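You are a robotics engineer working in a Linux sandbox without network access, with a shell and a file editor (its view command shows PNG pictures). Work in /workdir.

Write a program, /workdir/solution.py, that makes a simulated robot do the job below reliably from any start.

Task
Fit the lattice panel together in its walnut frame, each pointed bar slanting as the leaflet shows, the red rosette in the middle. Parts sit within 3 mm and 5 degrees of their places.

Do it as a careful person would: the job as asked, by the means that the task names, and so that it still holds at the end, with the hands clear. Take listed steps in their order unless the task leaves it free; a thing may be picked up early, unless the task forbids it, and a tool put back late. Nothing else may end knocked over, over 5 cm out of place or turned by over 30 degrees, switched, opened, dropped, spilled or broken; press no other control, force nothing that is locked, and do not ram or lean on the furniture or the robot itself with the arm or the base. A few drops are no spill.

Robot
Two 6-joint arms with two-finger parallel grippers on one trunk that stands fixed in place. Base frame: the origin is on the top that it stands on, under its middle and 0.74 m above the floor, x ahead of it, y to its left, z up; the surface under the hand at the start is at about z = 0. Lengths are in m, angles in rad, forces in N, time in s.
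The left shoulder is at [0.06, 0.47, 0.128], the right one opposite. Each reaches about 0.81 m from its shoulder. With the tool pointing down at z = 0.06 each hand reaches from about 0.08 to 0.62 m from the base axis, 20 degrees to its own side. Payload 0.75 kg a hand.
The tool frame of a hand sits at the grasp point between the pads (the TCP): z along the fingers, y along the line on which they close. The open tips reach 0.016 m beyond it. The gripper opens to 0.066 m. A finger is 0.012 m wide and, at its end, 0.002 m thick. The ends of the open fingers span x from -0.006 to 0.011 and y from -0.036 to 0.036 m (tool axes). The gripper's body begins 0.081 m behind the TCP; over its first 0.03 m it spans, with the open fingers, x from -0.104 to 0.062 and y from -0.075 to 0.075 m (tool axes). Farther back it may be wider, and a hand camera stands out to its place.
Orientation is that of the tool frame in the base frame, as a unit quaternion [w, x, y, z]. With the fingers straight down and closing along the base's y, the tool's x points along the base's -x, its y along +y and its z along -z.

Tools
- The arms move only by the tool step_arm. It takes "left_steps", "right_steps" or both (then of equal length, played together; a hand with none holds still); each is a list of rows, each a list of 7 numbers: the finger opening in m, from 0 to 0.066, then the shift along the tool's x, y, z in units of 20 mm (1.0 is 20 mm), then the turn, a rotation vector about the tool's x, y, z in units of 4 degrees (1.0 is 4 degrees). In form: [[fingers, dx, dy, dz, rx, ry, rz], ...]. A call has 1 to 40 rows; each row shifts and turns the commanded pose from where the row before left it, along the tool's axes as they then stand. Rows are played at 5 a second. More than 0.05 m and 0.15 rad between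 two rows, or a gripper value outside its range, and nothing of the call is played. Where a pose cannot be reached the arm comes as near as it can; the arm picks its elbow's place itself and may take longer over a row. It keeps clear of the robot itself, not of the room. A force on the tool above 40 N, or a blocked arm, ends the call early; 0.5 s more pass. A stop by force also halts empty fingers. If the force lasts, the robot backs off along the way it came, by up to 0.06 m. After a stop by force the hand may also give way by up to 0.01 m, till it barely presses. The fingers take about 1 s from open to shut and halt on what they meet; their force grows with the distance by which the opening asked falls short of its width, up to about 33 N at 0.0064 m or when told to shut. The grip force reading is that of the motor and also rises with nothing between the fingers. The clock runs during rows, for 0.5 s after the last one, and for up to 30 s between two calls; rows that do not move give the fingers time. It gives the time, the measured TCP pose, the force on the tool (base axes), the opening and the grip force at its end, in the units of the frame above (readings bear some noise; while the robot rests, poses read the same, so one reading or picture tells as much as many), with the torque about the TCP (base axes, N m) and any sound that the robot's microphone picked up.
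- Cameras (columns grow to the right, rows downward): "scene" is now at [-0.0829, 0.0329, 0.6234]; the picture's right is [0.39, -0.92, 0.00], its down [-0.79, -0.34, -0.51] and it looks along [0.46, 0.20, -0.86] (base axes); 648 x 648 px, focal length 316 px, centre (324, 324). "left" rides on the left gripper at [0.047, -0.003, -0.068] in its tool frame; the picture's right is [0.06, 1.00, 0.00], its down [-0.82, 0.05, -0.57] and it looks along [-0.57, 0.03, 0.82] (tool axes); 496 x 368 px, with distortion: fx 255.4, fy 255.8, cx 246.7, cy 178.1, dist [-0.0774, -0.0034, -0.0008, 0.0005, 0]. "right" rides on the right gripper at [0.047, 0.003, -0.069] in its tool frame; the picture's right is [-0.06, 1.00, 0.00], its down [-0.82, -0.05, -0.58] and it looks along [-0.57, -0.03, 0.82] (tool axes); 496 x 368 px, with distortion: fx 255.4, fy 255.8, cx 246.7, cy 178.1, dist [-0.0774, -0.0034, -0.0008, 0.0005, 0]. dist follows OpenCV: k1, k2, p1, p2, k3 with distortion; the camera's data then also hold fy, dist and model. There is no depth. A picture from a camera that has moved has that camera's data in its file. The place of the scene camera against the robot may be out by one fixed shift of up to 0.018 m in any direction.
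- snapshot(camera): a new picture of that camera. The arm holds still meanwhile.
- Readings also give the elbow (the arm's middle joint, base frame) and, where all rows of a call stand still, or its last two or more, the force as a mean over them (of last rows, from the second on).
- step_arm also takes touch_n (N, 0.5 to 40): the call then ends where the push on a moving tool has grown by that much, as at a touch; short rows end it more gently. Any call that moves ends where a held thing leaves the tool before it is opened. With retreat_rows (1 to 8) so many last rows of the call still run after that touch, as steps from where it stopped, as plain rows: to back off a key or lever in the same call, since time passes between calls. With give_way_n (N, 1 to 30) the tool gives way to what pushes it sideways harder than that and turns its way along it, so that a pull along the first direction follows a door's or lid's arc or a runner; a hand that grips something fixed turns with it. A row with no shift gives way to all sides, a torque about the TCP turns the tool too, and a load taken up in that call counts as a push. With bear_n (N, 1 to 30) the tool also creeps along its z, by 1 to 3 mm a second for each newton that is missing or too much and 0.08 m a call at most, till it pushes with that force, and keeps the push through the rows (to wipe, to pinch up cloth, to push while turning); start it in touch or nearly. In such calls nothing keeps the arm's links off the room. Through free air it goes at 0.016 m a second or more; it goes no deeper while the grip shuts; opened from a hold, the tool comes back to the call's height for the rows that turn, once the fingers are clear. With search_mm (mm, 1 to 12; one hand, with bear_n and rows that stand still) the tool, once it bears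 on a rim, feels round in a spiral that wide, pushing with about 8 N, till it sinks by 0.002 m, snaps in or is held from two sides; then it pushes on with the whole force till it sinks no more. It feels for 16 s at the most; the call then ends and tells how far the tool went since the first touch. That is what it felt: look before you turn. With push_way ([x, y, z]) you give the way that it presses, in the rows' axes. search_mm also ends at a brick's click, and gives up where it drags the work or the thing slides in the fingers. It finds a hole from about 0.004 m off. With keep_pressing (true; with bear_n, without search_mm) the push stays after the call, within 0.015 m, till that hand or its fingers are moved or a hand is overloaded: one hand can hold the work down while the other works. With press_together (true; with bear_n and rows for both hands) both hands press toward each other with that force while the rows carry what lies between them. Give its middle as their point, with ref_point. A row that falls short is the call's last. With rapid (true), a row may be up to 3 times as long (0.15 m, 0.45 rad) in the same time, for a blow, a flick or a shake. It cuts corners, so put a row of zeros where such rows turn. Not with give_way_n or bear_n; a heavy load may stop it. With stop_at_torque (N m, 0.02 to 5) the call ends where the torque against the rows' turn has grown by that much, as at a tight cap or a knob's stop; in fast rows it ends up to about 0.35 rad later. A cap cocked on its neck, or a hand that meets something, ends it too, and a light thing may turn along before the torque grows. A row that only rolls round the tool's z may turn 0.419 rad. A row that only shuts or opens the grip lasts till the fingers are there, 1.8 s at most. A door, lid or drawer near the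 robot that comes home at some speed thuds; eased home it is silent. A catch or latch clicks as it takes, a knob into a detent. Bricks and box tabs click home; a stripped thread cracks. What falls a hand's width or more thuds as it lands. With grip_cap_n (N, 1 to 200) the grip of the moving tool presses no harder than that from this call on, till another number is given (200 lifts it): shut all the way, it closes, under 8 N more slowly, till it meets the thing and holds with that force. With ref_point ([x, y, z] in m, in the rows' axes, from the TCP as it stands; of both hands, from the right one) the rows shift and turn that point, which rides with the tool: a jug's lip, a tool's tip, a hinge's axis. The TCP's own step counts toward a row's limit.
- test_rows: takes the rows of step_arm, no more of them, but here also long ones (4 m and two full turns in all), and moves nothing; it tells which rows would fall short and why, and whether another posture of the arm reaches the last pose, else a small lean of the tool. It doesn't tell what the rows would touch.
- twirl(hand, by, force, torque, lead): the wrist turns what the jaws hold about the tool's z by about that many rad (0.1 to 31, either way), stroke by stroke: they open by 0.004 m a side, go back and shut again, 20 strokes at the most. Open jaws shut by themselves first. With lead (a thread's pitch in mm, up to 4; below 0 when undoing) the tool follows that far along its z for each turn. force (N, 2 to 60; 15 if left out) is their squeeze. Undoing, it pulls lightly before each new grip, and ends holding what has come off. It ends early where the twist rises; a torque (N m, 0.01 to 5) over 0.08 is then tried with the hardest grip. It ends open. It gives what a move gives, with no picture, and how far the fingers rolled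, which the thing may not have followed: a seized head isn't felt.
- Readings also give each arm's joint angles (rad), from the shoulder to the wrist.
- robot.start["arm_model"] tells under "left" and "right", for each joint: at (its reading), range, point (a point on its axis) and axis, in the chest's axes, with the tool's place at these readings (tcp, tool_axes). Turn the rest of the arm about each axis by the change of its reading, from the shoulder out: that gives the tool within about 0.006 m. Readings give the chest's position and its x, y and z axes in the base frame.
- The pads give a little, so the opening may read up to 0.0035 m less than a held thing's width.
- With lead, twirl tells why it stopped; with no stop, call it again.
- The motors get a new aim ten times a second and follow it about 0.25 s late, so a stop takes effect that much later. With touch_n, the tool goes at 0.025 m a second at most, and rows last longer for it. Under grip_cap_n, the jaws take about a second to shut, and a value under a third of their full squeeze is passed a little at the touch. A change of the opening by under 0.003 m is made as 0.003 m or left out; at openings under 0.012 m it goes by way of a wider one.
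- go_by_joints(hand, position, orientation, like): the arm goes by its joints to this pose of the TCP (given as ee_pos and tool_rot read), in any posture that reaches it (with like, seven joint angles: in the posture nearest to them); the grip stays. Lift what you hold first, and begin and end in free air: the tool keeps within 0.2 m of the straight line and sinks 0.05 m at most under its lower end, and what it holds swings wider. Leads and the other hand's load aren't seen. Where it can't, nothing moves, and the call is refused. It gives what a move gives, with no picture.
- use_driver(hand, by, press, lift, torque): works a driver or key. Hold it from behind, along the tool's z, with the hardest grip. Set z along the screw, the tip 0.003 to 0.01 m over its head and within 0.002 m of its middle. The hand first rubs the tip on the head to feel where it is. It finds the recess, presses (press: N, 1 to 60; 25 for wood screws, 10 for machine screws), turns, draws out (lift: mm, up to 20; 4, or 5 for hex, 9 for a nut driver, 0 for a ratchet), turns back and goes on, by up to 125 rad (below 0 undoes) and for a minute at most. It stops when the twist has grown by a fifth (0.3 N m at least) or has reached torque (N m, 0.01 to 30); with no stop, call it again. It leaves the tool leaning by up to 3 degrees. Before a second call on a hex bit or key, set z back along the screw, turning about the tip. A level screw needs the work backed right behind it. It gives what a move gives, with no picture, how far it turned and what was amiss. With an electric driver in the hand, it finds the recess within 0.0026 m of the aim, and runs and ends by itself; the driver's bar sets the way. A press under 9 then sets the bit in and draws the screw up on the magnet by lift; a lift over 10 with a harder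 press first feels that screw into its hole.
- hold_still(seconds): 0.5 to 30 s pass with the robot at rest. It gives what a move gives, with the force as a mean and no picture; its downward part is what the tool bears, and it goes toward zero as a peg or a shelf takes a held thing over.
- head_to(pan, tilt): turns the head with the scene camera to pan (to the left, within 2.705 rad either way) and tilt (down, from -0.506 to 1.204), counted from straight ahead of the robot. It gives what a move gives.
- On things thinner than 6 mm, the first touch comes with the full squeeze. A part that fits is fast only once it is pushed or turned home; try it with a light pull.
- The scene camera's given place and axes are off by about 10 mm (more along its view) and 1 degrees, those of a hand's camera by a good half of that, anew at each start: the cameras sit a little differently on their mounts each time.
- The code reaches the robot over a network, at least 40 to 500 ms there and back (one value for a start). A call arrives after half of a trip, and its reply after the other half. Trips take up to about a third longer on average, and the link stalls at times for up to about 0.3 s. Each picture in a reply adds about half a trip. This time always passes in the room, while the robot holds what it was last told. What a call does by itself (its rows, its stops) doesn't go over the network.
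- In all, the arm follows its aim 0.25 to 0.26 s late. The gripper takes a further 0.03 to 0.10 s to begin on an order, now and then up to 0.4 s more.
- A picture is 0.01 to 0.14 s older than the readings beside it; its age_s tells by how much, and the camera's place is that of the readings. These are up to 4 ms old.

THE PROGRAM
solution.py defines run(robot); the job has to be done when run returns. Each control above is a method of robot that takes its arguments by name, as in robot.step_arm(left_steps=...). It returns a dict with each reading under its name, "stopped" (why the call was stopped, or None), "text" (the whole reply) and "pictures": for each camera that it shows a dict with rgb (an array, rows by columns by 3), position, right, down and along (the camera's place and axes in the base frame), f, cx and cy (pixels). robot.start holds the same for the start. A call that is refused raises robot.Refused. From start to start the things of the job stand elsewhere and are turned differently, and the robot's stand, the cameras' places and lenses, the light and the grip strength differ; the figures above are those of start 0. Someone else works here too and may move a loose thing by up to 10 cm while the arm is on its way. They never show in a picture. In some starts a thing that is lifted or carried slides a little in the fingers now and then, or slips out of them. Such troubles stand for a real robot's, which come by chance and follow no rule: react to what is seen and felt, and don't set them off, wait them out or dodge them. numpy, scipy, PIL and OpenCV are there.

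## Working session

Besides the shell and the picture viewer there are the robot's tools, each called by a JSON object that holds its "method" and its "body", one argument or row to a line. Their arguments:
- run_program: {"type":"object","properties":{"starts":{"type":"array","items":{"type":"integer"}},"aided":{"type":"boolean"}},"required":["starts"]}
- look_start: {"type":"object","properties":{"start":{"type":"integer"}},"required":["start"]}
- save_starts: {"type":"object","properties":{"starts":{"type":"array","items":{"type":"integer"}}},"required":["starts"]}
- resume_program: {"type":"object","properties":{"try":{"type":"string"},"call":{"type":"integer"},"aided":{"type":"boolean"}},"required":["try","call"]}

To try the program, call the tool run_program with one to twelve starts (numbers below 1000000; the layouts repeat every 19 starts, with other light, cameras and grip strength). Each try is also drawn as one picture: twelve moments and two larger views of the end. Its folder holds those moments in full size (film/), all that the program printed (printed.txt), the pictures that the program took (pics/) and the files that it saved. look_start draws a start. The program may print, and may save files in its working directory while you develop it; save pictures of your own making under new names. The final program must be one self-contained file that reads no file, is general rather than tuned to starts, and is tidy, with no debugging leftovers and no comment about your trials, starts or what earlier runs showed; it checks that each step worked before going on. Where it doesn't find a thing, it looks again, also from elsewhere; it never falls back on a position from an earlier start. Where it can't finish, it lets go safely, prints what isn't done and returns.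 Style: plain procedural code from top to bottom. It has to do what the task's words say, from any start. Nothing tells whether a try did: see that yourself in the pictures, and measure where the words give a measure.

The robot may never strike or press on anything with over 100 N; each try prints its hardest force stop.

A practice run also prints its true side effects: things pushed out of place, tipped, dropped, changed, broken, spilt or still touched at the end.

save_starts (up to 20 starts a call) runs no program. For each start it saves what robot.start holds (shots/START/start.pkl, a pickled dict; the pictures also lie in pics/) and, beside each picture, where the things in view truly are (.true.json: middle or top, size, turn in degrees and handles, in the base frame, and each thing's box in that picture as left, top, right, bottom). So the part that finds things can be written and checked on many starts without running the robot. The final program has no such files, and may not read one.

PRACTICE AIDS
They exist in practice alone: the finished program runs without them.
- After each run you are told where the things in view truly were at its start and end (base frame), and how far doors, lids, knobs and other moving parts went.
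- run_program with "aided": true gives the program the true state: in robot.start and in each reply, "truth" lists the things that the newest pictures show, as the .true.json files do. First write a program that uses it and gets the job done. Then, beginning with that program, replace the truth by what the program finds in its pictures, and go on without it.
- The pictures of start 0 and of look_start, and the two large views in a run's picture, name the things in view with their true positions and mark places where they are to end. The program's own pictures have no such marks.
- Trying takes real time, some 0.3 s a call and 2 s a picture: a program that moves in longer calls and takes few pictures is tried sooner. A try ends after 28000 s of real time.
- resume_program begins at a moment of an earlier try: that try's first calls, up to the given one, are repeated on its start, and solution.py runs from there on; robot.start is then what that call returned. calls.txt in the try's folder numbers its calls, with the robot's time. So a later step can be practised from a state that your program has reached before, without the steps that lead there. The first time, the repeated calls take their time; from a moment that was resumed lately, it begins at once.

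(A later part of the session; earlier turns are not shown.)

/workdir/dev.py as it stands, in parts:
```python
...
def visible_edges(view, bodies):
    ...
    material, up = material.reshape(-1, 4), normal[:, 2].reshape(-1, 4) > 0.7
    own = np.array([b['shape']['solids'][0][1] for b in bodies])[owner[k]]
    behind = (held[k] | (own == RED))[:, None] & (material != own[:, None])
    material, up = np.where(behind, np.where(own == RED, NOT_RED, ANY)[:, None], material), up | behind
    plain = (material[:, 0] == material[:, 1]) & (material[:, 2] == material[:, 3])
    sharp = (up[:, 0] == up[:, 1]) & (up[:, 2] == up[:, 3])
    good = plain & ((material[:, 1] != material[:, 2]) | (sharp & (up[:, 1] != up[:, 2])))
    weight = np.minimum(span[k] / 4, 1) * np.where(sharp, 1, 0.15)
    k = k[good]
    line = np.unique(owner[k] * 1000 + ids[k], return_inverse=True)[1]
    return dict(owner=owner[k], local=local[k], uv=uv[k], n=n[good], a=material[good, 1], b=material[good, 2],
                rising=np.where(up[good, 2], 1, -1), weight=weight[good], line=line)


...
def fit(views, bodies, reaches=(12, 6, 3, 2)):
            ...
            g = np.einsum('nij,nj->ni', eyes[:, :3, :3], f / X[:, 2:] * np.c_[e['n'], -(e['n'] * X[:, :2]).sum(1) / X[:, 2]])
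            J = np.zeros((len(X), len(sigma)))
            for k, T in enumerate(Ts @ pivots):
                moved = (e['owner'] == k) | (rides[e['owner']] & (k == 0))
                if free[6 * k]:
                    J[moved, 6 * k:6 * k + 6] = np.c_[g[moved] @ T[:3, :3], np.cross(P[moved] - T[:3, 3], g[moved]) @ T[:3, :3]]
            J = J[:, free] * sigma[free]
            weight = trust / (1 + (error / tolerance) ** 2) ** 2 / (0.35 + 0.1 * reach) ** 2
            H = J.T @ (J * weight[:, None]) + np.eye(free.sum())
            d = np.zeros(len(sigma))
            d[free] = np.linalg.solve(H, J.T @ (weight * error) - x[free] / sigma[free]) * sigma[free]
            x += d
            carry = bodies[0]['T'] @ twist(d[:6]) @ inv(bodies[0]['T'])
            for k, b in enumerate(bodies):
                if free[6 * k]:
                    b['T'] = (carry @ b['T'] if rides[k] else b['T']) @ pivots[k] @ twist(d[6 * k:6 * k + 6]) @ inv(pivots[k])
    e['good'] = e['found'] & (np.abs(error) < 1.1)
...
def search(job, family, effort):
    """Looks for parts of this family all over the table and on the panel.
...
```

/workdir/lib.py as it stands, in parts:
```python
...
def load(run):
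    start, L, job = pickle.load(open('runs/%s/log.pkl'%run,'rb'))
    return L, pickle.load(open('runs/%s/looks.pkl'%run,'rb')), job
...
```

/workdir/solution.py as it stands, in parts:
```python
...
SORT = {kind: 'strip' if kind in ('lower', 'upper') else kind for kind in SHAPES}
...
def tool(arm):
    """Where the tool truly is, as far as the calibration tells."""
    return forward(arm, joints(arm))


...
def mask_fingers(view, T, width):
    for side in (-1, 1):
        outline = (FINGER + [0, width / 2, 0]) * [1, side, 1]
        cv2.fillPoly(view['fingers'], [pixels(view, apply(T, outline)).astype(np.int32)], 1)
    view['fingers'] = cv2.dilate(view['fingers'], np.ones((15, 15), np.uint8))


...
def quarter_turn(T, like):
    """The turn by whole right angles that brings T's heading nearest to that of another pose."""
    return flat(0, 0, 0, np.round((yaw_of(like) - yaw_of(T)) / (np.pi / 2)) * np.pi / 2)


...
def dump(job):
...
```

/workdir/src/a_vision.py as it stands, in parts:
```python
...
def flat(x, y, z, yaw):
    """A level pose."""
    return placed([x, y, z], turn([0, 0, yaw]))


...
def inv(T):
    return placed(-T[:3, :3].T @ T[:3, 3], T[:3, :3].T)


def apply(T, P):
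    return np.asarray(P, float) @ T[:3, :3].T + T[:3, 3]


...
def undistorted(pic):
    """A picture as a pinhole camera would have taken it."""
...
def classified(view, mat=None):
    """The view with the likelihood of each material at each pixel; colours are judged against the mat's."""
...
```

View /workdir/v/m406.png

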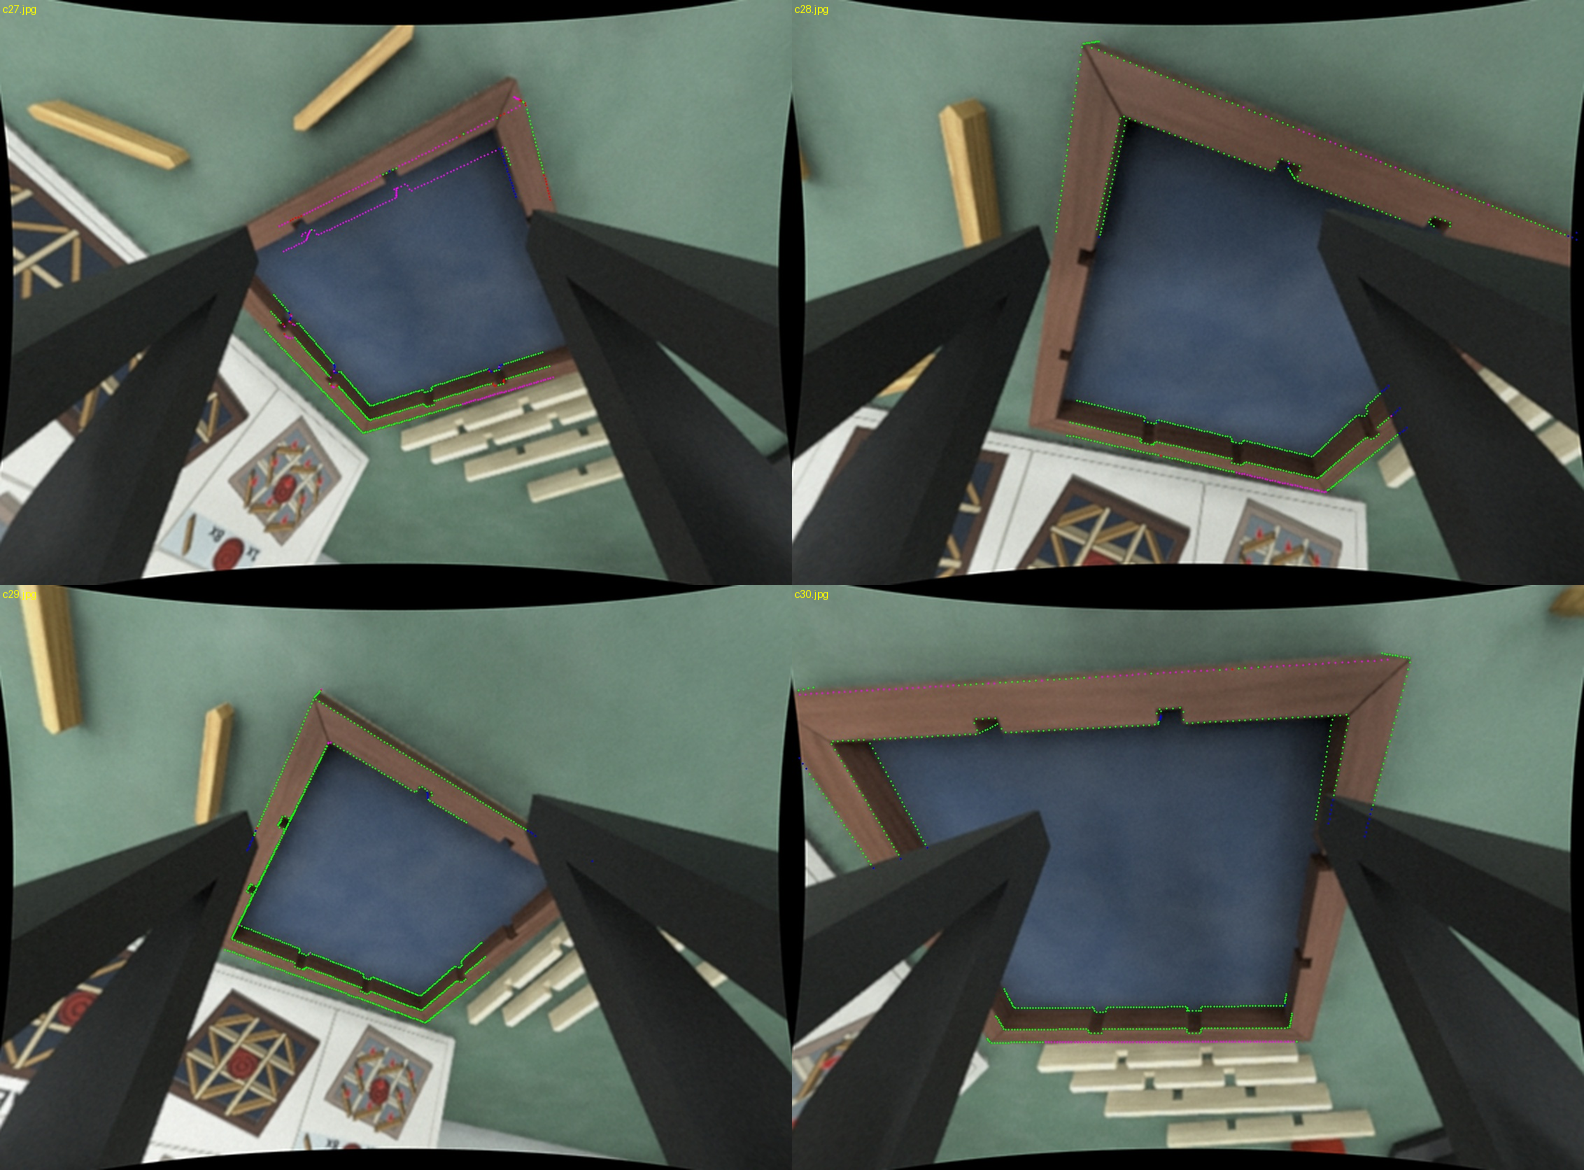

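```bash
cd /workdir; cat rpj.py | head -70; echo ------; cat t49.py; echo -----; sed -n '/^def see_held/,/^def inspect/p' src/f_see.py; ls runs | cut -d_ -f1 | uniq -c
```

```text
"""Replays a logged run and stores each follow call."""
import sys, pickle, copy, os, io, contextlib
run_dir, code = sys.argv[1], sys.argv[2]
G = {}
exec(open(code).read(), G)
np = G['np']
start, LOG, _ = pickle.load(open(run_dir + '/log.pkl', 'rb'))
class Fake:
    Refused = Exception
    def __init__(s): s.start = start; s.k = 0
    def __getattr__(s, name):
        def call(**kw):
            n, k, r = LOG[s.k]; s.k += 1
            assert n == name, (n, name, s.k)
            s.last = r
            return r
        return call
fake = Fake()
out = []
G['save'] = lambda *a, **k: None
G['dump'] = lambda job: None
f0 = G['follow']
def follow(job, arm, path, opening=None, touching=False):
    before = dict(read=arm['read'].copy(), way=arm['way'].copy(), play=arm['play'].copy(), aim=arm['aim'].copy(), errors=arm['errors'].copy())
    k0 = fake.k
    r = f0(job, arm, path, opening, touching)
    names = [sys._getframe(i).f_code.co_name for i in (1, 2, 3)]
    out.append(dict(hand=arm['hand'], before=before, path=np.array(path) - arm['errors'][:6], read=arm['read'].copy(), way=arm['way'].copy(), asked=G['solve'](arm, arm['aim'], arm['read']), touching=touching,
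        time=G['DBG']['time'], callers=names, calls=(k0, fake.k), force=fake.last.get(arm['hand'] + '_wrist_force'), J=G['forward'](arm, arm['read'], True)[1]))
    return r
G['follow'] = follow
with contextlib.redirect_stdout(io.StringIO()):
    try: G['run'](fake)
    except Exception as e: sys.stderr.write('stopped %r\n' % e)
print(len(out), fake.k, len(LOG))
pickle.dump(out, open('data/follow_%s.pkl' % os.path.basename(run_dir), 'wb'))
------
exec(open('lib.py').read())
O={}; exec(open('old/sol022.py').read(),O)
for s in (300,305,312,344):
    S=pickle.load(open('shots/%d/start.pkl'%s,'rb')); v=make_view(S['pictures']['scene']); w=O['classified'](O['undistorted'](S['pictures']['scene']))
    e=find_easels([v]); a=read_slants(v,e); b=O['read_slants'](w,O['find_easels']([w]))
    print(np.abs(v['likely']-w['likely']).max(), a is None or np.abs(a-b).max(), len(find_things(v,'bar',*TABLE,0.003)), len(O['find_things'](w,'bar',*TABLE,0.003)), np.abs(ahead_of_shoulder(make_arm(S,'left'),0.27,0.27)-placed(np.r_[make_arm(S,'left')['points'][1,:2]+[0.27,0],0.27],turn([0,0,np.pi])@DOWN)).max())
-----
def see_held(arm, view, sigma, others=()):
    """Fits the held part to the view, also where it has slid or swung in the fingers, and takes note. False if it isn't seen."""
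    best = held_body(arm, arm['held'], sigma)
    e = fit([view], [best, *others], (5, 3, 2) if sigma is STEADY else (16, 8, 4, 2, 2))  #D
    fit([view], [best, *others], (5, 3, 2) if sigma is STEADY else (16, 8, 4, 2, 2))  #F
    first = best['support']  #D
    usual, needed = arm['support'] if sigma is STEADY else 0.85, best['support'] + 0.05
    for down, swing_by in SLIDES:
        if best['support'] > (usual - 0.05 if abs(swing_by) < 0.2 else 0.65):
            break
        body = held_body(arm, placed(PAD + [0, 0, down], turn([0, swing_by, 0])) @ placed(-PAD) @ arm['held'], SLID)
        e2 = fit([view], [body, *others], (12, 6, 3, 2))  #D
        fit([view], [body, *others], (12, 6, 3, 2))  #F
        if body['support'] > max(best['support'], needed) and body['met'] > 8:
            best = body
            e = e2  #D
    DBG['held'] = e, 'slid %s %.2f %.2f %.0f' % (mm(twist_of(inv(tool(arm) @ arm['held']) @ best['T'])), first, best['support'], best['met'])  #D
    if best['support'] < 0.45:
        return False
    note_hold(arm, arm['kind'], inv(tool(arm)) @ best['T'], max(best['support'], usual - 0.03 if sigma is STEADY else 0))
    return True


def inspect(job):
      1 002
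      1 003
      2 004
      3 005
      3 006
      2 007
      3 008
      1 009
      2 010
      2 011
      2 012
      2 013
     12 014
      2 015
      4 016
      8 017
     12 021
     12 022
     12 023
```

```bash
cd /workdir; mkdir -p old/src023; cp src/*.py old/src023/; cp solution.py old/sol023.py
cat > rph.py <<'E'
"""Replays the held-part tracking of logged runs with several builds; stores the errors against the truth."""
import sys, pickle, copy, glob, os
import numpy as np
tag, part, builds = sys.argv[1], int(sys.argv[2]), sys.argv[3].split(',')
runs = sorted(os.path.basename(r) for p in sys.argv[4:] for r in glob.glob('runs/' + p))
runs = runs[part::2] if part < 2 else runs
Gs = []
for b in builds:
    name, _, var = b.partition(':')
    G = {}; exec(open(name).read(), G); G['save'] = G['note'] = lambda *a, **k: None; G['VAR'] = var; Gs.append(G)
G0 = Gs[0]; globals().update({k: G0[k] for k in ('undistorted','classified','mask_fingers','inv','apply','flat','quarter_turn','tool','SORT')})
only = os.environ.get('ONLY')
out = []
for run in runs:
    L = pickle.load(open('runs/%s/log.pkl' % run, 'rb'))[1]; looks = pickle.load(open('runs/%s/looks.pkl' % run, 'rb'))
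    mats, state = {}, None
    for d in looks:
        hand = d['arm']['hand']
        if d['caller'] not in ('fetch', 'watch') and hand in mats:
            if d['caller'] in ('hand_over', 'locate'): state = None
            continue
        if only and hand in mats and SORT[d['arm']['kind']] not in only.split(','): continue
        reply = L[d['call']][2]
        v = undistorted(reply['pictures'][hand]); v['T'] = d['T']; mask_fingers(v, d['tool'], d['arm']['width']); v = classified(v, mats.get(hand))
        mats.setdefault(hand, v['mat'])
        if d['caller'] == 'fetch':
            state = None
            if G0['holding'](d['arm']):
                state = []
                for G in Gs:
                    arm = copy.deepcopy(d['arm']); arm['support'] = 0.85
                    G['see_held'](arm, v, G['FRESH']); state.append(arm)
        elif d['caller'] == 'watch' and state:
            row = dict(run=run, time=d['time'], kind=d['arm']['kind'], n=d['n'], res=[])
            truth = reply.get('truth') or []
            fr = [t for t in truth if 'lattice frame' in t['name']]
            ps = [t for t in truth if dict(strip='maple', bar='oak bar', rosette='rosette')[SORT[d['arm']['kind']]] in t['name']]
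            bodies, job = None, None
            for G, old in zip(Gs, state):
                arm = dict(copy.deepcopy(d['arm']), **{k: old[k] for k in old if k in ('held', 'support', 'load', 'gripped')})
                if job is None:
                    job = copy.deepcopy(d['job']); bodies = G['see_panel'](job, v, [G['held_body'](arm, arm['held'], G['STEADY'])])
                ok = G['see_held'](arm, v, G['STEADY'], G['fixed'](bodies or []))
                old.update(arm)
                if not fr or not ps or bodies is None: continue
                F = flat(*fr[0]['centre'][:2], 0, np.radians(fr[0]['yaw'])); F = F @ quarter_turn(F, job['frame'])
                c = (tool(arm) @ arm['held'])[:3, 3]
                p = min(ps, key=lambda t: np.linalg.norm(t['centre'] - c))
                E = inv(job['seen'] @ d['seat']) @ tool(arm) @ arm['held']
                err = (E[:3, 3] - apply(inv(F @ d['seat']), p['centre'])) * 1e3
                row['res'].append([*err, np.degrees(np.arccos(min(1, E[2, 2]))) - min(p['tilt'], 180 - p['tilt']), arm['support'], ok])
            if row['res']: out.append(row)
pickle.dump((builds, out), open('data/rph_%s_%d.pkl' % (tag, part), 'wb'))
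E
cat > rphs.py <<'E'
import sys, pickle, glob, numpy as np
np.set_printoptions(precision=2, suppress=True, linewidth=200)
rows = []
for f in glob.glob('data/rph_%s_*.pkl' % sys.argv[1]):
    builds, out = pickle.load(open(f, 'rb')); rows += out
for sort in (('lower', 'upper'), ('bar',), ('rosette',)):
    rs = [r for r in rows if r['kind'] in sort]
    if not rs: continue
    R = np.array([r['res'] for r in rs], float)
    print(sort, len(R))
    for k, b in enumerate(builds):
        e = R[:, k, :4]
        print('  %-22s mean' % b, e.mean(0), 'rms', np.sqrt((e ** 2).mean(0)), 'p99', np.percentile(np.abs(e), 99, axis=0), 'bad', (np.abs(e) > [2, 2, 3, 2.5 if 'lower' in sort else 5]).any(1).sum(), 'unseen', (R[:, k, 5] == 0).sum(), 'sup %.2f' % R[:, k, 4].mean())
    if len(sys.argv) > 2:
        k = int(sys.argv[2]); bad = (np.abs(R[:, k, :4]) > [2, 2, 3, 2.5 if 'lower' in sort else 5]).any(1)
        by = {}
        for r, b, e in zip(rs, bad, R):
            if b: by.setdefault(r['run'], []).append('%d(n%d):%s' % (r['time'], r['n'] + 1, np.round(e[k, :5], 1)))
        for run, v in sorted(by.items()): print('    ', run, len(v), ' '.join(v[:3]))
E
cat ed.py; sed -n '/^def find_edges/,$p' src/a_vision.py | grep -n "hidden\|trust\|weight = "
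```

```text
def sub(p,a,b):
    s=open('/workdir/src/'+p).read(); assert s.count(a)==1,(p,a,s.count(a)); open('/workdir/src/'+p,'w').write(s.replace(a,b))
23:    hidden = (middle[..., BLACK] + 1 - middle.sum(-1)).max(1) > 0.5
24:    return offset, found, hidden
33:            offset, found, hidden = find_edges(view, e, reach)
34:            matches.append(dict(e, target=e['uv'] + e['n'] * offset[:, None], found=found, hidden=hidden,
54:        trust = e['found'] * e['weight']
55:        trust /= 1 + np.bincount(e['line'], trust)[e['line']] / LINE
68:            weight = trust / (1 + (error / tolerance) ** 2) ** 2 / (0.35 + 0.1 * reach) ** 2
81:        weight = e['weight'] * (e['owner'] == k) / (1 + np.bincount(e['line'], e['weight'])[e['line']] / LINE)
82:        met, shown = weight[e['good']].sum(), weight[e['good'] | ~e['hidden']].sum()
```

```bash
cd /workdir; python3 - <<'E'
s=open('dev.py').read()
def rep(a,b):
    global s
    assert s.count(a)==1,(a,s.count(a)); s=s.replace(a,b)
rep("""    k = k[good]
    line =""","""    outward = (held[k] * (behind[:, 2] * 1 - behind[:, 1]))[good]
    k = k[good]
    near = view['fingers'][uv[k, 1].astype(int), uv[k, 0].astype(int)] > 0
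    line =""")
rep("weight=weight[good], line=line)","weight=weight[good], line=line, outward=outward, near=near)")
rep("""            H = J.T @ (J * weight[:, None])""","""            cover = e['hidden'] & (e['near'] | ('a' in VAR)) & (e['outward'] != 0)
            if 'o' in VAR: weight = weight * ~(cover & (error * e['outward'] < 0))
            if 't' in VAR: weight = weight * ~cover
            H = J.T @ (J * weight[:, None])""")
rep("""        met, shown = weight[e['good']]""","""        if 's' in VAR: weight = weight * ~cover
        met, shown = weight[e['good']]""")
s="VAR=''\n"+s
open('exp1.py','w').write(s)
E
time ONLY=strip python3 rph.py a 2 exp1.py:,exp1.py:o,exp1.py:oa,exp1.py:os,exp1.py:ts 023_start407; python3 rphs.py a 3
```

```text
('lower', 'upper') 56
  exp1.py:               mean [ 0.34 -1.32 -3.27 -0.89] rms [ 4.22  1.73 10.23  8.11] p99 [15.44  3.42 33.99 28.8 ] bad 30 unseen 0 sup 0.84
  exp1.py:o              mean [-0.34 -0.39 -0.75  0.27] rms [0.84 0.74 1.59 0.47] p99 [2.5  1.95 6.1  1.11] bad 8 unseen 0 sup 0.89
  exp1.py:oa             mean [-0.28 -0.41 -0.81  0.24] rms [0.8  0.8  1.88 0.5 ] p99 [2.56 2.33 7.18 1.76] bad 7 unseen 0 sup 0.89
  exp1.py:os             mean [-0.34 -0.38 -0.7   0.29] rms [0.84 0.72 1.5  0.48] p99 [2.5  1.84 5.54 1.11] bad 8 unseen 0 sup 0.88
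  exp1.py:ts             mean [-0.34 -0.4  -0.73  0.32] rms [0.84 0.78 1.7  0.55] p99 [2.5  2.01 6.33 1.32] bad 10 unseen 0 sup 0.88
     023_start407 8 1326(n221):[-2.4 -0.5 -0.6  0.2  0.8] 1328(n222):[-2.2 -0.1 -1.   0.5  0.8] 1351(n226):[-2.6 -1.   0.1  1.   0.8]
real	1m4.892s
user	1m11.466s
sys	0m0.817s
```

```bash
cd /workdir; export OMP_NUM_THREADS=1 OPENBLAS_NUM_THREADS=1; rm data/rph_a*; for p in 0 1; do timeout 3000 python3 rph.py b $p exp1.py:,exp1.py:o,exp1.py:os '021_*' '022_*' '023_*' > rph$p.out 2>&1 & done; wait; cat rph0.out rph1.out; python3 rphs.py b 2
```

```text
Still running in the background as job /tmp/bash_jobs.1000/4128a01635b3 (pid 9034).
```

```bash
cd /workdir; sed -n '/^1246 move/,/^1432/p' runs/023_start407/notes.txt | cut -c1-230; cat src/g_place.py | sed -n '/^def insert/,$p'
```

```text
1246 move strip [345.2  85.1  26.7] -> [ 0. 32.] left pitch 0 cost 12.4 direct 12.4
1281 locate strip [ 0.3 -0.7 -0.9 -0.3  0.1 -0.1] support 0.94 met 40
1281 notch 0.00 0.57 [173]
1285 locate upper [-0.3  0.1  0.9  0.6 -0.2  0.2] support 0.98 met 37
1288 at grasp [-0.3 -0.1  0.8 -0.2 -0.1  0.2] [1.0, -1.5, 2.5]
1290 width 7.0
1292 held slid [ 0.6 -0.8 -9.7  0.1 -7.4  0.2] 0.52 0.79 21 width 7.0
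1300 NO PANEL 0.05 10
1300 NOT SEEN slid [  2.8  -0.1 -18.8  -0.1 -16.   -0.1] 0.31 0.81 17
1314 survey [378.3 164.3] []
1326    feet [-4.4 -2.9 40.9] [-4.3  3.8 44.1] slid [-1.1  0.1 -5.7 -0.  -2.8 -0.2] 0.64 0.82 21 frame [-2.2 -0.2 -0.2  1.1] 0.81 201 n 221 true [-1.7  1.2 43.7] tilt 179
1326   hover
1329    feet [-1.5 -0.7 23.6] [-1.2 -0.4 34.6] slid [-0.1  0.1  0.1  0.   0.1 -0. ] 0.77 0.77 20 frame [-0.3 -0.1  0.2  0.2] 0.73 173 n 222 true [ 1.6 -0.2 30.7] tilt 177
1329   lead
1336    feet [ 0.1  2.  18.1] [ 0.1  1.9 16.9] slid [ 3.6  0.5 -3.9  0.1 -5.7  0.3] 0.51 0.66 16 frame [0.2 0.1 0.2 0.1] 0.72 142 n 223 true [-0.7  1.4 17.7] tilt 179
1336   lead again
1345    feet [-7.2  3.2 16. ] [-7.2  5.5 17.6] slid [-2.4 -0.4 -8.4  0.  -5.8 -0.3] 0.26 0.72 16 frame [ 0.1 -1.3  0.1 -0.2] 0.71 142 n 224 true [-5.5  5.6 17.7] tilt 179
1345   RETRY
1349    feet [-7.9  5.9 41.6] [-7.9  8.2 43.3] slid [-0.2 -0.   0.1  0.   0.1 -0. ] 0.84 0.84 16 frame [ 0.3  0.3 -0.1 -0. ] 0.81 205 n 225 true [-6.   8.6 43.7] tilt 179
1349   hover
1351    feet [-3.1 -0.5 25.1] [-2.7 -0.6 37.6] slid [-0.1  0.   0.1  0.   0.1 -0. ] 0.79 0.79 18 frame [-0.2 -0.5  0.2  0.1] 0.73 175 n 226 true [ 0.5  0.6 31.7] tilt 177
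1351   lead
1359    feet [-20.6   1.8   5.3] [ 65.1   2.3 165.7] slid [27.6  0.  60.4 -0.4 50.5 -0.2] 0.46 0.66 17 frame [-0.2 -0.1  0.2  0.1] 0.71 145* n 227 true [-1.2  4.4 21.7] tilt 177
1359   home
1383    feet [-3.   4.8  9.9] [-0.7  2.7 39.5] slid [ 3.3  0.3 -0.2 -0.2  3.5 -0.2] 0.42 0.60 21 frame [-1.1  1.6 -1.7 -0.5] 0.77 126 n 228 true [ 0.6  5.7 17.7] tilt 180
1388    feet [-0.3  3.3 11.2] [-0.3 -0.7 11. ] slid [ 2.1 -1.3 -9.9 -0.1 -4.4  0.5] 0.50 0.68 22 frame [-0.5 -0.5  0.5 -0.2] 0.79 114 n 229 true [-0.1  3.6 18.7] tilt 179
1388   trail
1398    feet [-1.4  2.   8.8] [-1.2  1.7 15.9] slid [ 0.3 -0.1 -0.4 -0.  -0.4  0. ] 0.61 0.61 20 frame [-0.1  0.2 -0.2  0.1] 0.77 108 n 230 true [-1.2  4.4 20.7] tilt 178
1398   home
1402    feet [-1.   0.2 13. ] [-0.6 -0.5 25.7] slid [-0.3  0.  -0.4 -0.  -0.3  0. ] 0.62 0.62 25 frame [ 0.6  0.1 -0.   0.1] 0.81 131 n 231 true [ 0.1  2.6 27.7] tilt 176
1406    feet [ 1.3 -0.   9.7] [ 1.8 -1.  22.6] slid [-0.  -0.  -0.1 -0.  -0.1  0. ] 0.62 0.62 24 frame [-0.2 -0.1 -0.2 -0. ] 0.79 116 n 232 true [ 2.3  1.9 24.7] tilt 176
1406   trail
1414    feet [1.1 2.1 8.4] [ 1.2  2.3 14.6] slid [-0.1 -0.1 -0.6 -0.  -0.5  0. ] 0.61 0.61 19 frame [ 0.1 -0.2  0.1 -0. ] 0.80 122 n 233 true [ 1.7  4.9 18.7] tilt 179
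1414   down
1417    feet [-2.8  3.8  9.2] [-2.8  3.3 10.5] slid [ 0.   0.1 -0.8 -0.  -0.6 -0. ] 0.62 0.62 19 frame [-0.2 -0.3 -0.1 -0.2] 0.73 112 n 234 true [-2.6  6.2 18.7] tilt 180
1417   back [ 25.3 107.6]
1420 NO PANEL 0.17 25
1420 NOT SEEN slid [ 0.1 -0.1 -0.2 -0.  -0.2  0. ] 0.72 0.72 29
1425 NO PANEL 0.25 47
1425 NOT SEEN slid [-0.1 -0.  -0.3 -0.  -0.2  0. ] 0.72 0.72 29
1425   release [ 8.5 11.4]
1432   after ok 0.94/35/-1.3 drift [ 26.  108.9]
def insert(job, arm, place):
    """Fits the held part into its place, lets go of it and checks that it sits there. If it won't go in, the hand keeps it."""
    sort = SORT[arm['kind']]
    job['seen'], blind = job['frame'], 0
    for _ in range(6):
        cost, seats = entering(job, arm, place, inv(arm['held'])[None])
        seat = seats[cost.argmin()]
        above = pose_for(job, arm, seat, BACK[sort], 0, -0.022, HOLDS[sort][3], 0)
        far = np.linalg.norm(gap(tool(arm), above) * [1, 1, 0, 0.06, 0.06, 0.06]) > 0.02
        if not np.isfinite(cost.min()) or not holding(arm) or (far and not travel(job, arm, above)):
            return
        if watch(job, arm, seat) is None:
            blind += 1
            if blind > 2 or not holding(arm):
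                return
            survey(job)
        elif np.abs(feet(job, arm, seat)[:, :2]).max() < 0.015 and enter(job, arm, seat):
            break
        else:
            note('  RETRY')  #D
            glide(job, arm, [raised(tool(arm), max(0.04 - feet(job, arm, seat)[:, 2].min(), 0))], pace=0.005)
    else:
        return
    bring_back(job, arm, seat)
    bottom = 0.0025 if sort == 'rosette' else 0
    for extra in (0.0015, 0.005, 0.009):
        off = watch(job, arm, seat) if push_down(job, arm, seat, 0.018 - bottom + extra) else None
        if off is None or off[:, 2].max() < bottom + 0.003:
            break
    note('  release', feet(job, arm, seat)[:, 2] * 1e3)  #D
    let_go(job, arm)
    view = look(job, arm)
    place['done'] = True
    bodies = see_panel(job, view)
    DBG['seated'] = []  #D
    place['done'] = bodies is not None and seated(view, bodies, place) > 0
    save('after', view, DBG['panel'][0])  #D
    note('  after', 'ok' if place['done'] else 'UNSEATED', *DBG['seated'], 'drift', (job['frame'][:2, 3] - job['home']) * 1e3)  #D


# ---------------------------------------------------------------- the job

def bring(job, move):
    """Takes a part one step on: into its place, or to where it can be gripped better. False if it went astray or wouldn't go in."""
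    arm, place, jammed = move['arm'], move['place'], False
    if not fetch(job, move):
        return True
    sabotage(job, arm, place)  #D
    if holding(arm) and is_flat(arm):
        arm = hand_over(job, arm, place['kind'])
    elif holding(arm) and move['direct']:
        insert(job, arm, place)
        jammed = holding(arm)
    place['jams'] += jammed
    safe = place['done'] or (holding(arm) and set_down(job, arm, place))
    arm['load'] = NOTHING
    return safe and not jammed


def assemble(job):
    """Fills the places in the leaflet's order, and ends with a look at the whole panel."""
    effort = 0
    for _ in range(70):
        if all(place['done'] for place in job['places']):
            inspect(job)
        empty = [place for place in job['places'] if not place['done']]
        if not empty or max(place['jams'] for place in empty) > 3:
            return
        kind = empty[0]['kind']
        move = next_move(job, [place for place in empty if place['kind'] == kind])
        if move is None:
            if effort > 3:
                return
            search(job, SORT[kind], effort)
            effort += 1
        elif not bring(job, move):
            note('LOST', move['arm']['width'])  #D
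            search(job, SORT[kind], 0)
        elif move['place']['done']:
            effort = 0


def run(robot):
    robot = Spy(robot)  #D
    job = dict(robot=robot, arms={hand: make_arm(robot.start, hand) for hand in ('left', 'right')}, fixes=[np.eye(4)] * len(PANS),
               easels=find_easels([classified(undistorted(robot.start['pictures']['scene']))]), places=[], parts=[])
    DBG['job'] = job  #D
    views = get_bearings(job)
    slants = read_leaflet(job, views) if views else None
    if views is None:
        print('Not done: the walnut frame was not found for certain, so no part was fitted.')
    elif slants is None:
        print('Not done: the leaflet could not be read, so no part was fitted.')
    else:
        job['places'] = list_places(slants)
        take_stock(job, views)
        note('stock', [p['kind'] for p in job['parts']])  #D
        guard(assemble, job)  #D
        assemble(job)  #F
        names = dict(lower='lower strip', upper='upper strip', rosette='rosette', bar='pointed bar')
        missing = [names[place['kind']] for place in job['places'] if not place['done']]
        print('Not done; still not in place: %s.' % ', '.join(missing) if missing else 'The panel is complete.')
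    note('done', [int(p['done']) for p in job['places']])  #D
    for arm in job['arms'].values():
        park(job, arm)
    dump(job)  #D
```

```bash
cd /workdir; python3 - <<'E'
import glob,re,numpy as np
rel=[];ins=[]
for f in sorted(glob.glob('runs/02[123]*/notes.txt')):
    ls=open(f).read().split('\n'); kind=None
    for i,l in enumerate(ls):
        m=re.match(r'\s*\d+ move (\w+)',l)
        if m: kind=m.group(1)
        m=re.search(r'release \[\s*([-\d.]+)\s+([-\d.]+)\s*\]',l)
        if m:
            z=max(float(m.group(1)),float(m.group(2)))-(2.5 if kind=='rosette' else 0)
            rel.append(z)
            if z>3 or 'UNSEATED' in ls[i+1]: print(f[5:17],kind,l.strip(),'|',ls[i+1].strip(),'|',ls[i-1][-38:])
        if ' inspect ' in l and '407' not in f:
            ins.append((f[5:17],l))
print(len(rel))
P=[]
for f,l in ins:
    t=l.split('inspect')[1].split()
    for x in t[:4]:
        if '/' in x:
            a=[float(v) for v in x.split('/')]; P.append(a)
            if a[2]>0.5 or a[0]<0.65: print(f,l[:100])
P=np.array(P); print(len(P),np.percentile(P,[0,1,50,99,100],axis=0))
E
```

```text
021_start208 strip 131   release [-0.7 -0. ] | 136   after UNSEATED 0.96/70/2.8 drift [1.3 0.1] | 0 59 n 10 true [-0.9 -0.1 -0.3] tilt 1
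021_start208 strip 234   release [0.4 0.6] | 240   after UNSEATED 0.96/71/2.8 drift [1.8 0.8] | 6 69 n 30 true [-1.1 -0.  -0.3] tilt 0
022_start208 strip 190   release [0.4 4.1] | 195   after ok 0.99/52/2.2 drift [4.2 5.1] | 0 56 n 22 true [-0.7  0.  -0.3] tilt 0
022_start211 strip 539   release [-0.9  4.3] | 546   after ok 0.88/21/-0.9 drift [5.  0.1] | ** n 75 true [ 0.3 -0.1 -0.3] tilt 179
023_start405 bar 391   release [20.4  3.7] | 396   after UNSEATED - drift [11.8 14.1] | 103 n 84 true [ 4.8 -7.4 11.7] tilt 12
023_start407 strip 435   release [-0.2 13.5] | 441   after ok 0.77/26/-2.5 drift [-6.2  0.6] | 80 n 59 true [-3.6  2.1 14.7] tilt 171
023_start407 strip 1174   release [-0.2  7.1] | 1181   after ok 0.74/22/-4.2 drift [-2.5 -2.4] | 5 n 205 true [ 0.4  1.9 10.7] tilt 173
023_start407 strip 1425   release [ 8.5 11.4] | 1432   after ok 0.94/35/-1.3 drift [ 26.  108.9] | -0.  -0.3 -0.  -0.2  0. ] 0.72 0.72 29
407
022_start211  658 inspect 0.59/41/-1.5 0.99/46/-1.5 0.67/33/-1.2 0.83/29/-1.4 - - - - - - - - .
022_start211  663 inspect 0.60/41/-1.6 0.99/45/-1.4 0.61/31/-1.6 0.98/36/-1.4 - - - - - - - - -
022_start211  663 inspect 0.60/41/-1.6 0.99/45/-1.4 0.61/31/-1.6 0.98/36/-1.4 - - - - - - - - -
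022_start211  668 inspect 0.66/44/-1.3 0.84/38/-1.3 0.56/27/-1.6 0.98/36/-1.2 - - - - - - - - .
723 [[ 0.56   15.     -4.3   ]
 [ 0.7522 17.     -3.4   ]
 [ 0.93   33.     -1.6   ]
 [ 0.99   56.     -0.8   ]
 [ 0.99   57.     -0.5   ]]
```

```bash
cd /workdir; awk '$1>=340 && $1<=560' runs/023_start405/notes.txt | cut -c1-215; cat /tmp/bash_jobs.1000/4128a01635b3/stdout
```

```text
 344    feet [-0.7 -0.3  0.9] [-0.4 -0.   6.7] slid [ 0.   0.   0.   0.  -0.2 -0. ] 0.91 0.91 22 frame [ 0.  -0.6 -0.1  0.2] 0.85 97 n 69 true [ 0.6 -0.6  3.7] tilt 5
 344   down
 346    feet [-0.9 -0.2  1.3] [-0.9  0.   1.8] slid [ 0.1 -0.   0.   0.  -0.  -0. ] 0.92 0.92 26 frame [-0.3 -0.2  0.1 -0.1] 0.86 97 n 70 true [-0.1  0.1  1.7] tilt 1
 347    feet [-1.  -0.2  0.9] [-1.   0.1  0.8] slid [-0.   0.   0.   0.   0.1 -0. ] 0.93 0.93 27 frame [ 0.1  0.1 -0.1  0. ] 0.88 96 n 71 true [-0.1  0.1  0.7] tilt 0
 347   release [0.9 0.8]
 352   after ok 0.95/24/-0.1 drift [7.8 6.6]
 352 move bar [ 167. -327.    9.] -> [-64. -64.] right pitch -12 cost 1.4 direct 1.4
 356 locate bar [-1.  -1.1 -1.   0.  -0.   3.1] support 0.99 met 24
 357 locate bar [ 0.   0.3 -0.1  0.  -0.1  0. ] support 0.99 met 26
 359 at grasp [ 0.4  0.2 -0.8 -0.1  0.1  0.3] [1.6, -0.1, 3.0]
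 360 width 6.9
 362 held slid [-0.3 -0.6 -0.6  0.  -0.   0.7] 0.93 0.93 25 width 6.9
 367    feet [-7.3  3.1 29.7] [-6.5  2.8 40.6] slid [ 0.1  0.   0.  -0.   0.4 -0. ] 0.94 0.94 26 frame [ 0.2 -1.1 -0.4  0.1] 0.91 142 n 76 true [-5.2  3.5 35.7] tilt 8
 367   hover
 368    feet [-3.3 -0.7 24.9] [-2.7 -0.3 34.7] slid [-0.   0.  -0.  -0.   0.2 -0. ] 0.90 0.90 25 frame [-0.2  0.4  0.4  0. ] 0.90 153 n 77 true [-1.6 -0.  30.7] tilt 7
 368   lead
 371    feet [-1.  -0.6 12. ] [-0.3 -0.1 21.8] slid [ 0.1 -0.   0.   0.   0.2  0. ] 0.98 0.98 27 frame [ 0.1 -0.1 -0.3  0.1] 0.90 113 n 78 true [ 1.2  0.  17.7] tilt 7
 371   home
 372    feet [-0.2 -0.8 12.3] [ 0.4 -0.9 22.4] slid [-0. -0. -0.  0.  0. -0.] 0.98 0.98 26 frame [ 0.5  0.9  0.2 -0.2] 0.91 101 n 79 true [ 1.1 -1.3 17.7] tilt 7
 372   trail
 380    feet [ 1.5  0.4 12.1] [ 1.5 -1.7 11.7] slid [ 0.   0.1 -0.5 -0.  -4.5  0.4] 0.69 0.99 27 frame [ 0.1  2.  -0.2 -0.8] 0.88 91 n 80 true [ 2.5  0.1 13.7] tilt 3
 380   down
 382    feet [ 0.5 -1.1 12.5] [ 0.5 -1.6 11.5] slid [ 0.   0.  -0.  -0.  -0.4  0.1] 0.91 0.91 25 frame [ 0.8  1.4 -0.1 -0.4] 0.90 91 n 81 true [-0.4 -1.3 13.7] tilt 3
 385    feet [ 0.4 -1.5 12.3] [ 0.4 -2.2 10.7] slid [-0.1 -0.  -0.   0.  -0.6 -0. ] 0.96 0.96 25 frame [ 1.2  3.3 -0.1 -0.4] 0.91 90 n 82 true [ 1.  -1.2 13.7] tilt 4
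 388    feet [ 4.9 -5.6 15.5] [ 5.5 -5.6  5.8] slid [ 0.6  0.   0.8 -0.  -6.6 -0.1] 0.67 0.92 24 frame [ 0.3  0.8 -0.1 -0.1] 0.90 97 n 83 true [ 4.  -5.3 11.7] tilt 11
 391    feet [ 5.9 -7.1 20.4] [ 7.7 -7.   3.7] slid [ -0.2  -0.2   2.5  -0.2 -11.2  -0.6] 0.71 0.93 34 frame [ 0.6 -0.2  0.  -0.1] 0.89 103 n 84 true [ 4.8 -7.4 11.7] tilt 12
 391   release [20.4  3.7]
 396   after UNSEATED - drift [11.8 14.1]
 396 LOST 0.0657
 406 survey [374.3  92.3] ['bar', 'bar', 'bar', 'bar', 'bar', 'bar']
 423 inspect 0.94/45/-1.5 0.83/35/-1.8 0.96/34/-1.8 0.85/25/-1.8 0.93/37/-2.2 - - - - 0.91/18/-1.6 . - -
 428 inspect 0.93/35/-1.6 0.94/45/-1.5 0.96/35/-1.3 0.91/25/-1.8 0.92/37/-2.1 - - - - 0.97/19/-0.9 - - -
 432 inspect 0.96/35/-1.6 0.95/44/-1.3 0.93/26/-1.6 0.88/33/-1.4 0.92/36/-1.9 - - - - 0.95/22/-1.1 . - 0.46/15/-5.9
 432 fallen flat_bar [298.5  33.1  19.1] yaw -42 lean [-4.4 14.5] support 0.94 met 57 n 89 true [304.  33.  19.] yaw -42.0 tilt 86
 432 search 0 [('bar', 278, -245, 9), ('bar', 329, -335, 9), ('bar', 104, -140, 9), ('bar', 362, -92, 9), ('bar', 146, 0, 9), ('bar', 257, -86, 9), ('flat_bar', 298, 33, 19)] [1, 1, 1, 1, 1, 0, 0, 0, 0, 1, 0, 0, 0]
 432 move flat_bar [298.5  33.1  19.1] -> [ 0. 64.] left pitch 12 cost 14.4 direct 14.4
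 447 locate flat_bar [-0.6 -0.3 -0.8 -0.1 -0.2 -0. ] support 0.96 met 19
 449 locate flat_bar [ 0.3 -0.2 -0.4 -0.3 -0.1 -0. ] support 0.96 met 21
 452 at grasp [-0.6 -0.7 -0.3 -0.1  0.   0. ] [1.3, -3.1, 8.1]
 453 width 17.8
 454 held slid [ 0.3  0.4 -4.5  0.  -7.7  0.3] 0.50 0.79 22 width 17.5
 454 HAND OVER (array([0.3, 0.1, 0.1]), np.float64(150.0))
 466   offered [-3.2  0.4 -1.4 -8.8  0.7  0. ] support 0.95 met 32 [ 0.7  1.9 -1.8  0.2  0.3 -0.1] n 95
 467   offered [ 0.8 -0.5  1.9 -1.1 -0.5 -0.3] support 0.88 met 28 [-0.5 -1.7 -2.9  0.1  0.3  0.2] n 96
 469   offered [-0.1 -0.3  0.  -0.3  0.4  0.4] support 0.97 met 32 [ 0.8 -1.5  1.7  0.2 -0.2 -0.4] n 97
 474   taken 0.0073 0.0175
 477   held slid [ 0.2 -0.5  0.6  0.4 -0.1  0.2] 0.85 0.85 33
 477 SET DOWN
 491 move bar [180.  75.   9.] -> [ 0. 64.] left pitch 0 cost 0.6 direct 0.6
 501 locate bar [ 2.6  0.7 -0.5  0.1 -0.5  1. ] support 0.96 met 21
 502 locate bar [ 0.3 -0.3 -0.4 -0.2  0.3 -0. ] support 0.99 met 23
 504 at grasp [-1.2  1.1  0.   0.2 -0.  -0.1] [0.7, -1.6, 2.9]
 506 width 6.9
 507 held slid [1.6 0.9 0.9 0.7 0.2 0.1] 0.87 0.87 26 width 6.9
 512    feet [-4.9 -2.  40.4] [-4.2 -1.9 51.2] slid [ 0.5 -0.2  0.1 -0.   0.7 -0.1] 0.85 0.85 30 frame [ 0.5  0.1 -0.1  0. ] 0.89 204 n 101 true [-2.9 -2.7 46.7] tilt 7
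 512   hover
 514    feet [-4.  -0.9 23.5] [-3.4 -0.9 33.6] slid [ 0.1  0.   0.1 -0.   0.4 -0. ] 0.91 0.91 23 frame [-0.1  0.1 -0.  -0. ] 0.90 153 n 102 true [-2.2 -1.9 28.7] tilt 6
 514   lead
 516    feet [-3.4 -0.7 10.3] [-2.8 -1.  19.6] slid [ 0.  0.  0. -0.  0. -0.] 0.94 0.94 23 frame [ 0.4 -0.   0.1 -0. ] 0.92 124 n 103 true [-2.2 -1.9 15.7] tilt 5
 516   home
 518    feet [-0.5  0.7  9.4] [ 0.2  1.2 19.8] slid [-0.  0.  0. -0.  0. -0.] 0.91 0.91 22 frame [-0.1  0.3  0.1  0.1] 0.90 111 n 104 true [ 1.2  0.4 14.7] tilt 6
 518   trail
 526    feet [0.2 0.2 2.1] [0.4 0.5 8.3] slid [ 0.2 -0.   0.   0.   0.  -0. ] 0.92 0.92 22 frame [ 0.3  0.1 -0.1 -0.2] 0.88 111 n 105 true [ 0.5 -0.4  5.7] tilt 3
 526   down
 528    feet [0.9 0.4 2.6] [1.  0.3 3.3] slid [ 0.3 -0.   0.   0.   0.4 -0. ] 0.97 0.97 24 frame [-0.2 -0.   0.3  0.1] 0.90 123 n 106 true [-0.2  0.3  3.7] tilt 2
 528   back [11.8 14.8]
 530    feet [-0.5 -0.   3.8] [-0.5  0.1  3.4] slid [-0.4  0.1  0.  -0.  -0.5  0. ] 0.94 0.94 24 frame [ 1.4  0.8 -0.2  0.6] 0.89 117 n 107 true [-0.1 -1.2  4.7] tilt 2
 532    feet [-0.7 -0.4 -0.1] [-0.7  0.   0.4] slid [-0.2 -0.   0.1  0.   0.5 -0. ] 0.93 0.93 23 frame [-0.  -1.1 -0.   0.1] 0.89 112 n 108 true [-0.1 -1.2  0.7] tilt 2
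 532   release [-0.1  0.4]
 536   after ok 0.96/19/-1.0 drift [10.4  9.7]
 536 move bar [146.   0.   9.] -> [-64.   0.] left pitch -12 cost 1.3 direct 1.3
 543 locate bar [-1.   1.4 -1.4  0.  -0.  -0.9] support 0.99 met 25
 545 locate bar [ 0.1  0.1 -0.1  0.1 -0.1  0. ] support 0.99 met 26
 547 at grasp [-0.3  0.2  0.8 -0.   0.3  0.1] [3.1, -8.0, -3.0]
 549 width 6.9
 550 held slid [ 0.1  0.8  0.5 -0.   0.2  0. ] 0.97 0.97 26 width 6.9
 555    feet [-3.2  0.  39. ] [-2.6  0.2 48.4] slid [ 0.1  0.   0.  -0.  -0.1 -0. ] 0.96 0.96 22 frame [-0.7 -0.6 -0.1 -0. ] 0.91 214 n 113 true [-90.7  -0.1  -0.3] tilt 0
 555   hover
 557    feet [-3.2  0.7 23.9] [-2.6  0.4 33.2] slid [-0.2  0.   0.1  0.   0.5  0. ] 0.96 0.96 26 frame [ 0.1 -0.2 -0.3 -0.1] 0.91 180 n 114 true [-90.7  -0.1  -0.3] tilt 0
 557   lead
 560    feet [-2.8  0.8  7.4] [-2.2  0.9 17.1] slid [-0.  -0.   0.1  0.   0.5  0. ] 0.94 0.94 26 frame [0.3 0.1 0.1 0. ] 0.89 145 n 115 true [-0.9  0.9 12.7] tilt 7
 560   home
```

```bash
cd /workdir; python3 - <<'E'
import glob,re,numpy as np
Z=[]
for f in sorted(glob.glob('runs/02[123]*/notes.txt')):
    ls=open(f).read().split('\n'); kind=None
    for i,l in enumerate(ls):
        m=re.match(r'\s*\d+ move (\w+)',l)
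        if m: kind=m.group(1)
        if l.endswith('  down'):
            seq=[]
            for k in ls[i+1:i+8]:
                m=re.search(r'feet \[([^\]]*)\] \[([^\]]*)\]',k)
                if m: seq.append((float(m.group(1).split()[2]),float(m.group(2).split()[2])))
                elif 'back' in k: continue
                else: end=k.strip(); break
            if seq:
                Z.append(max(seq[0]))
                if max(seq[0])>7.5 or len(seq)>3: print(f[5:17],l.split()[0],kind,seq,end[:30])
print(len(Z),np.percentile(Z,[50,90,99]))
E
```

```text
021_start206 193 strip [(3.0, 15.2)] 196   home
021_start314 452 bar [(7.7, 16.5)] 455   home
021_start314 646 bar [(8.1, 15.0)] 648   home
021_start314 660 bar [(9.4, 14.5)] 662   home
021_start329 431 bar [(9.7, 13.3)] 434   home
021_start335 752 bar [(8.1, 6.8), (0.6, 0.4)] 758   release [0.6 0.4]
022_start208 135 strip [(3.5, 13.6)] 138   home
022_start208 181 strip [(2.1, 4.1), (0.4, 3.6), (0.4, 4.3), (0.4, 4.1)] 190   release [0.4 4.1]
022_start211 205 strip [(5.7, 13.9)] 208   home
022_start211 218 strip [(5.7, 14.6)] 221   RETRY
022_start211 530 strip [(2.1, 4.9), (1.0, 4.7), (0.5, 4.5), (-0.9, 4.3)] 539   release [-0.9  4.3]
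022_start314 563 bar [(8.1, 6.3), (-0.3, 0.4)] 568   release [-0.3  0.4]
022_start401 746 bar [(8.4, 15.6)] 748   home
023_start337 480 bar [(12.9, 15.0)] 482   home
023_start337 744 bar [(7.0, 16.2)] 746   home
023_start405 171 strip [(3.6, 9.7), (-0.5, 2.8)] 175   release [-0.5  2.8]
023_start405 380 bar [(12.5, 11.5), (12.3, 10.7), (15.5, 5.8), (20.4, 3.7)] 391   release [20.4  3.7]
023_start407 422 strip [(1.7, 6.0), (1.5, 7.4), (0.4, 9.3), (-0.2, 13.5)] 435   release [-0.2 13.5]
023_start407 956 bar [(8.3, 4.7), (0.2, 3.5), (-0.5, 0.1)] 968   release [-0.5  0.1]
023_start407 1162 strip [(3.2, 5.4), (1.0, 6.8), (0.1, 7.1), (-0.2, 7.1)] 1174   release [-0.2  7.1]
023_start407 1414 strip [(9.2, 10.5)] 1420 NO PANEL 0.17 25
023_start410 515 bar [(0.5, 4.9), (3.6, 3.0), (3.0, 3.1), (1.2, 1.1)] 525   release [1.2 1.1]
418 [ 3.35  5.7  15.  ]
```

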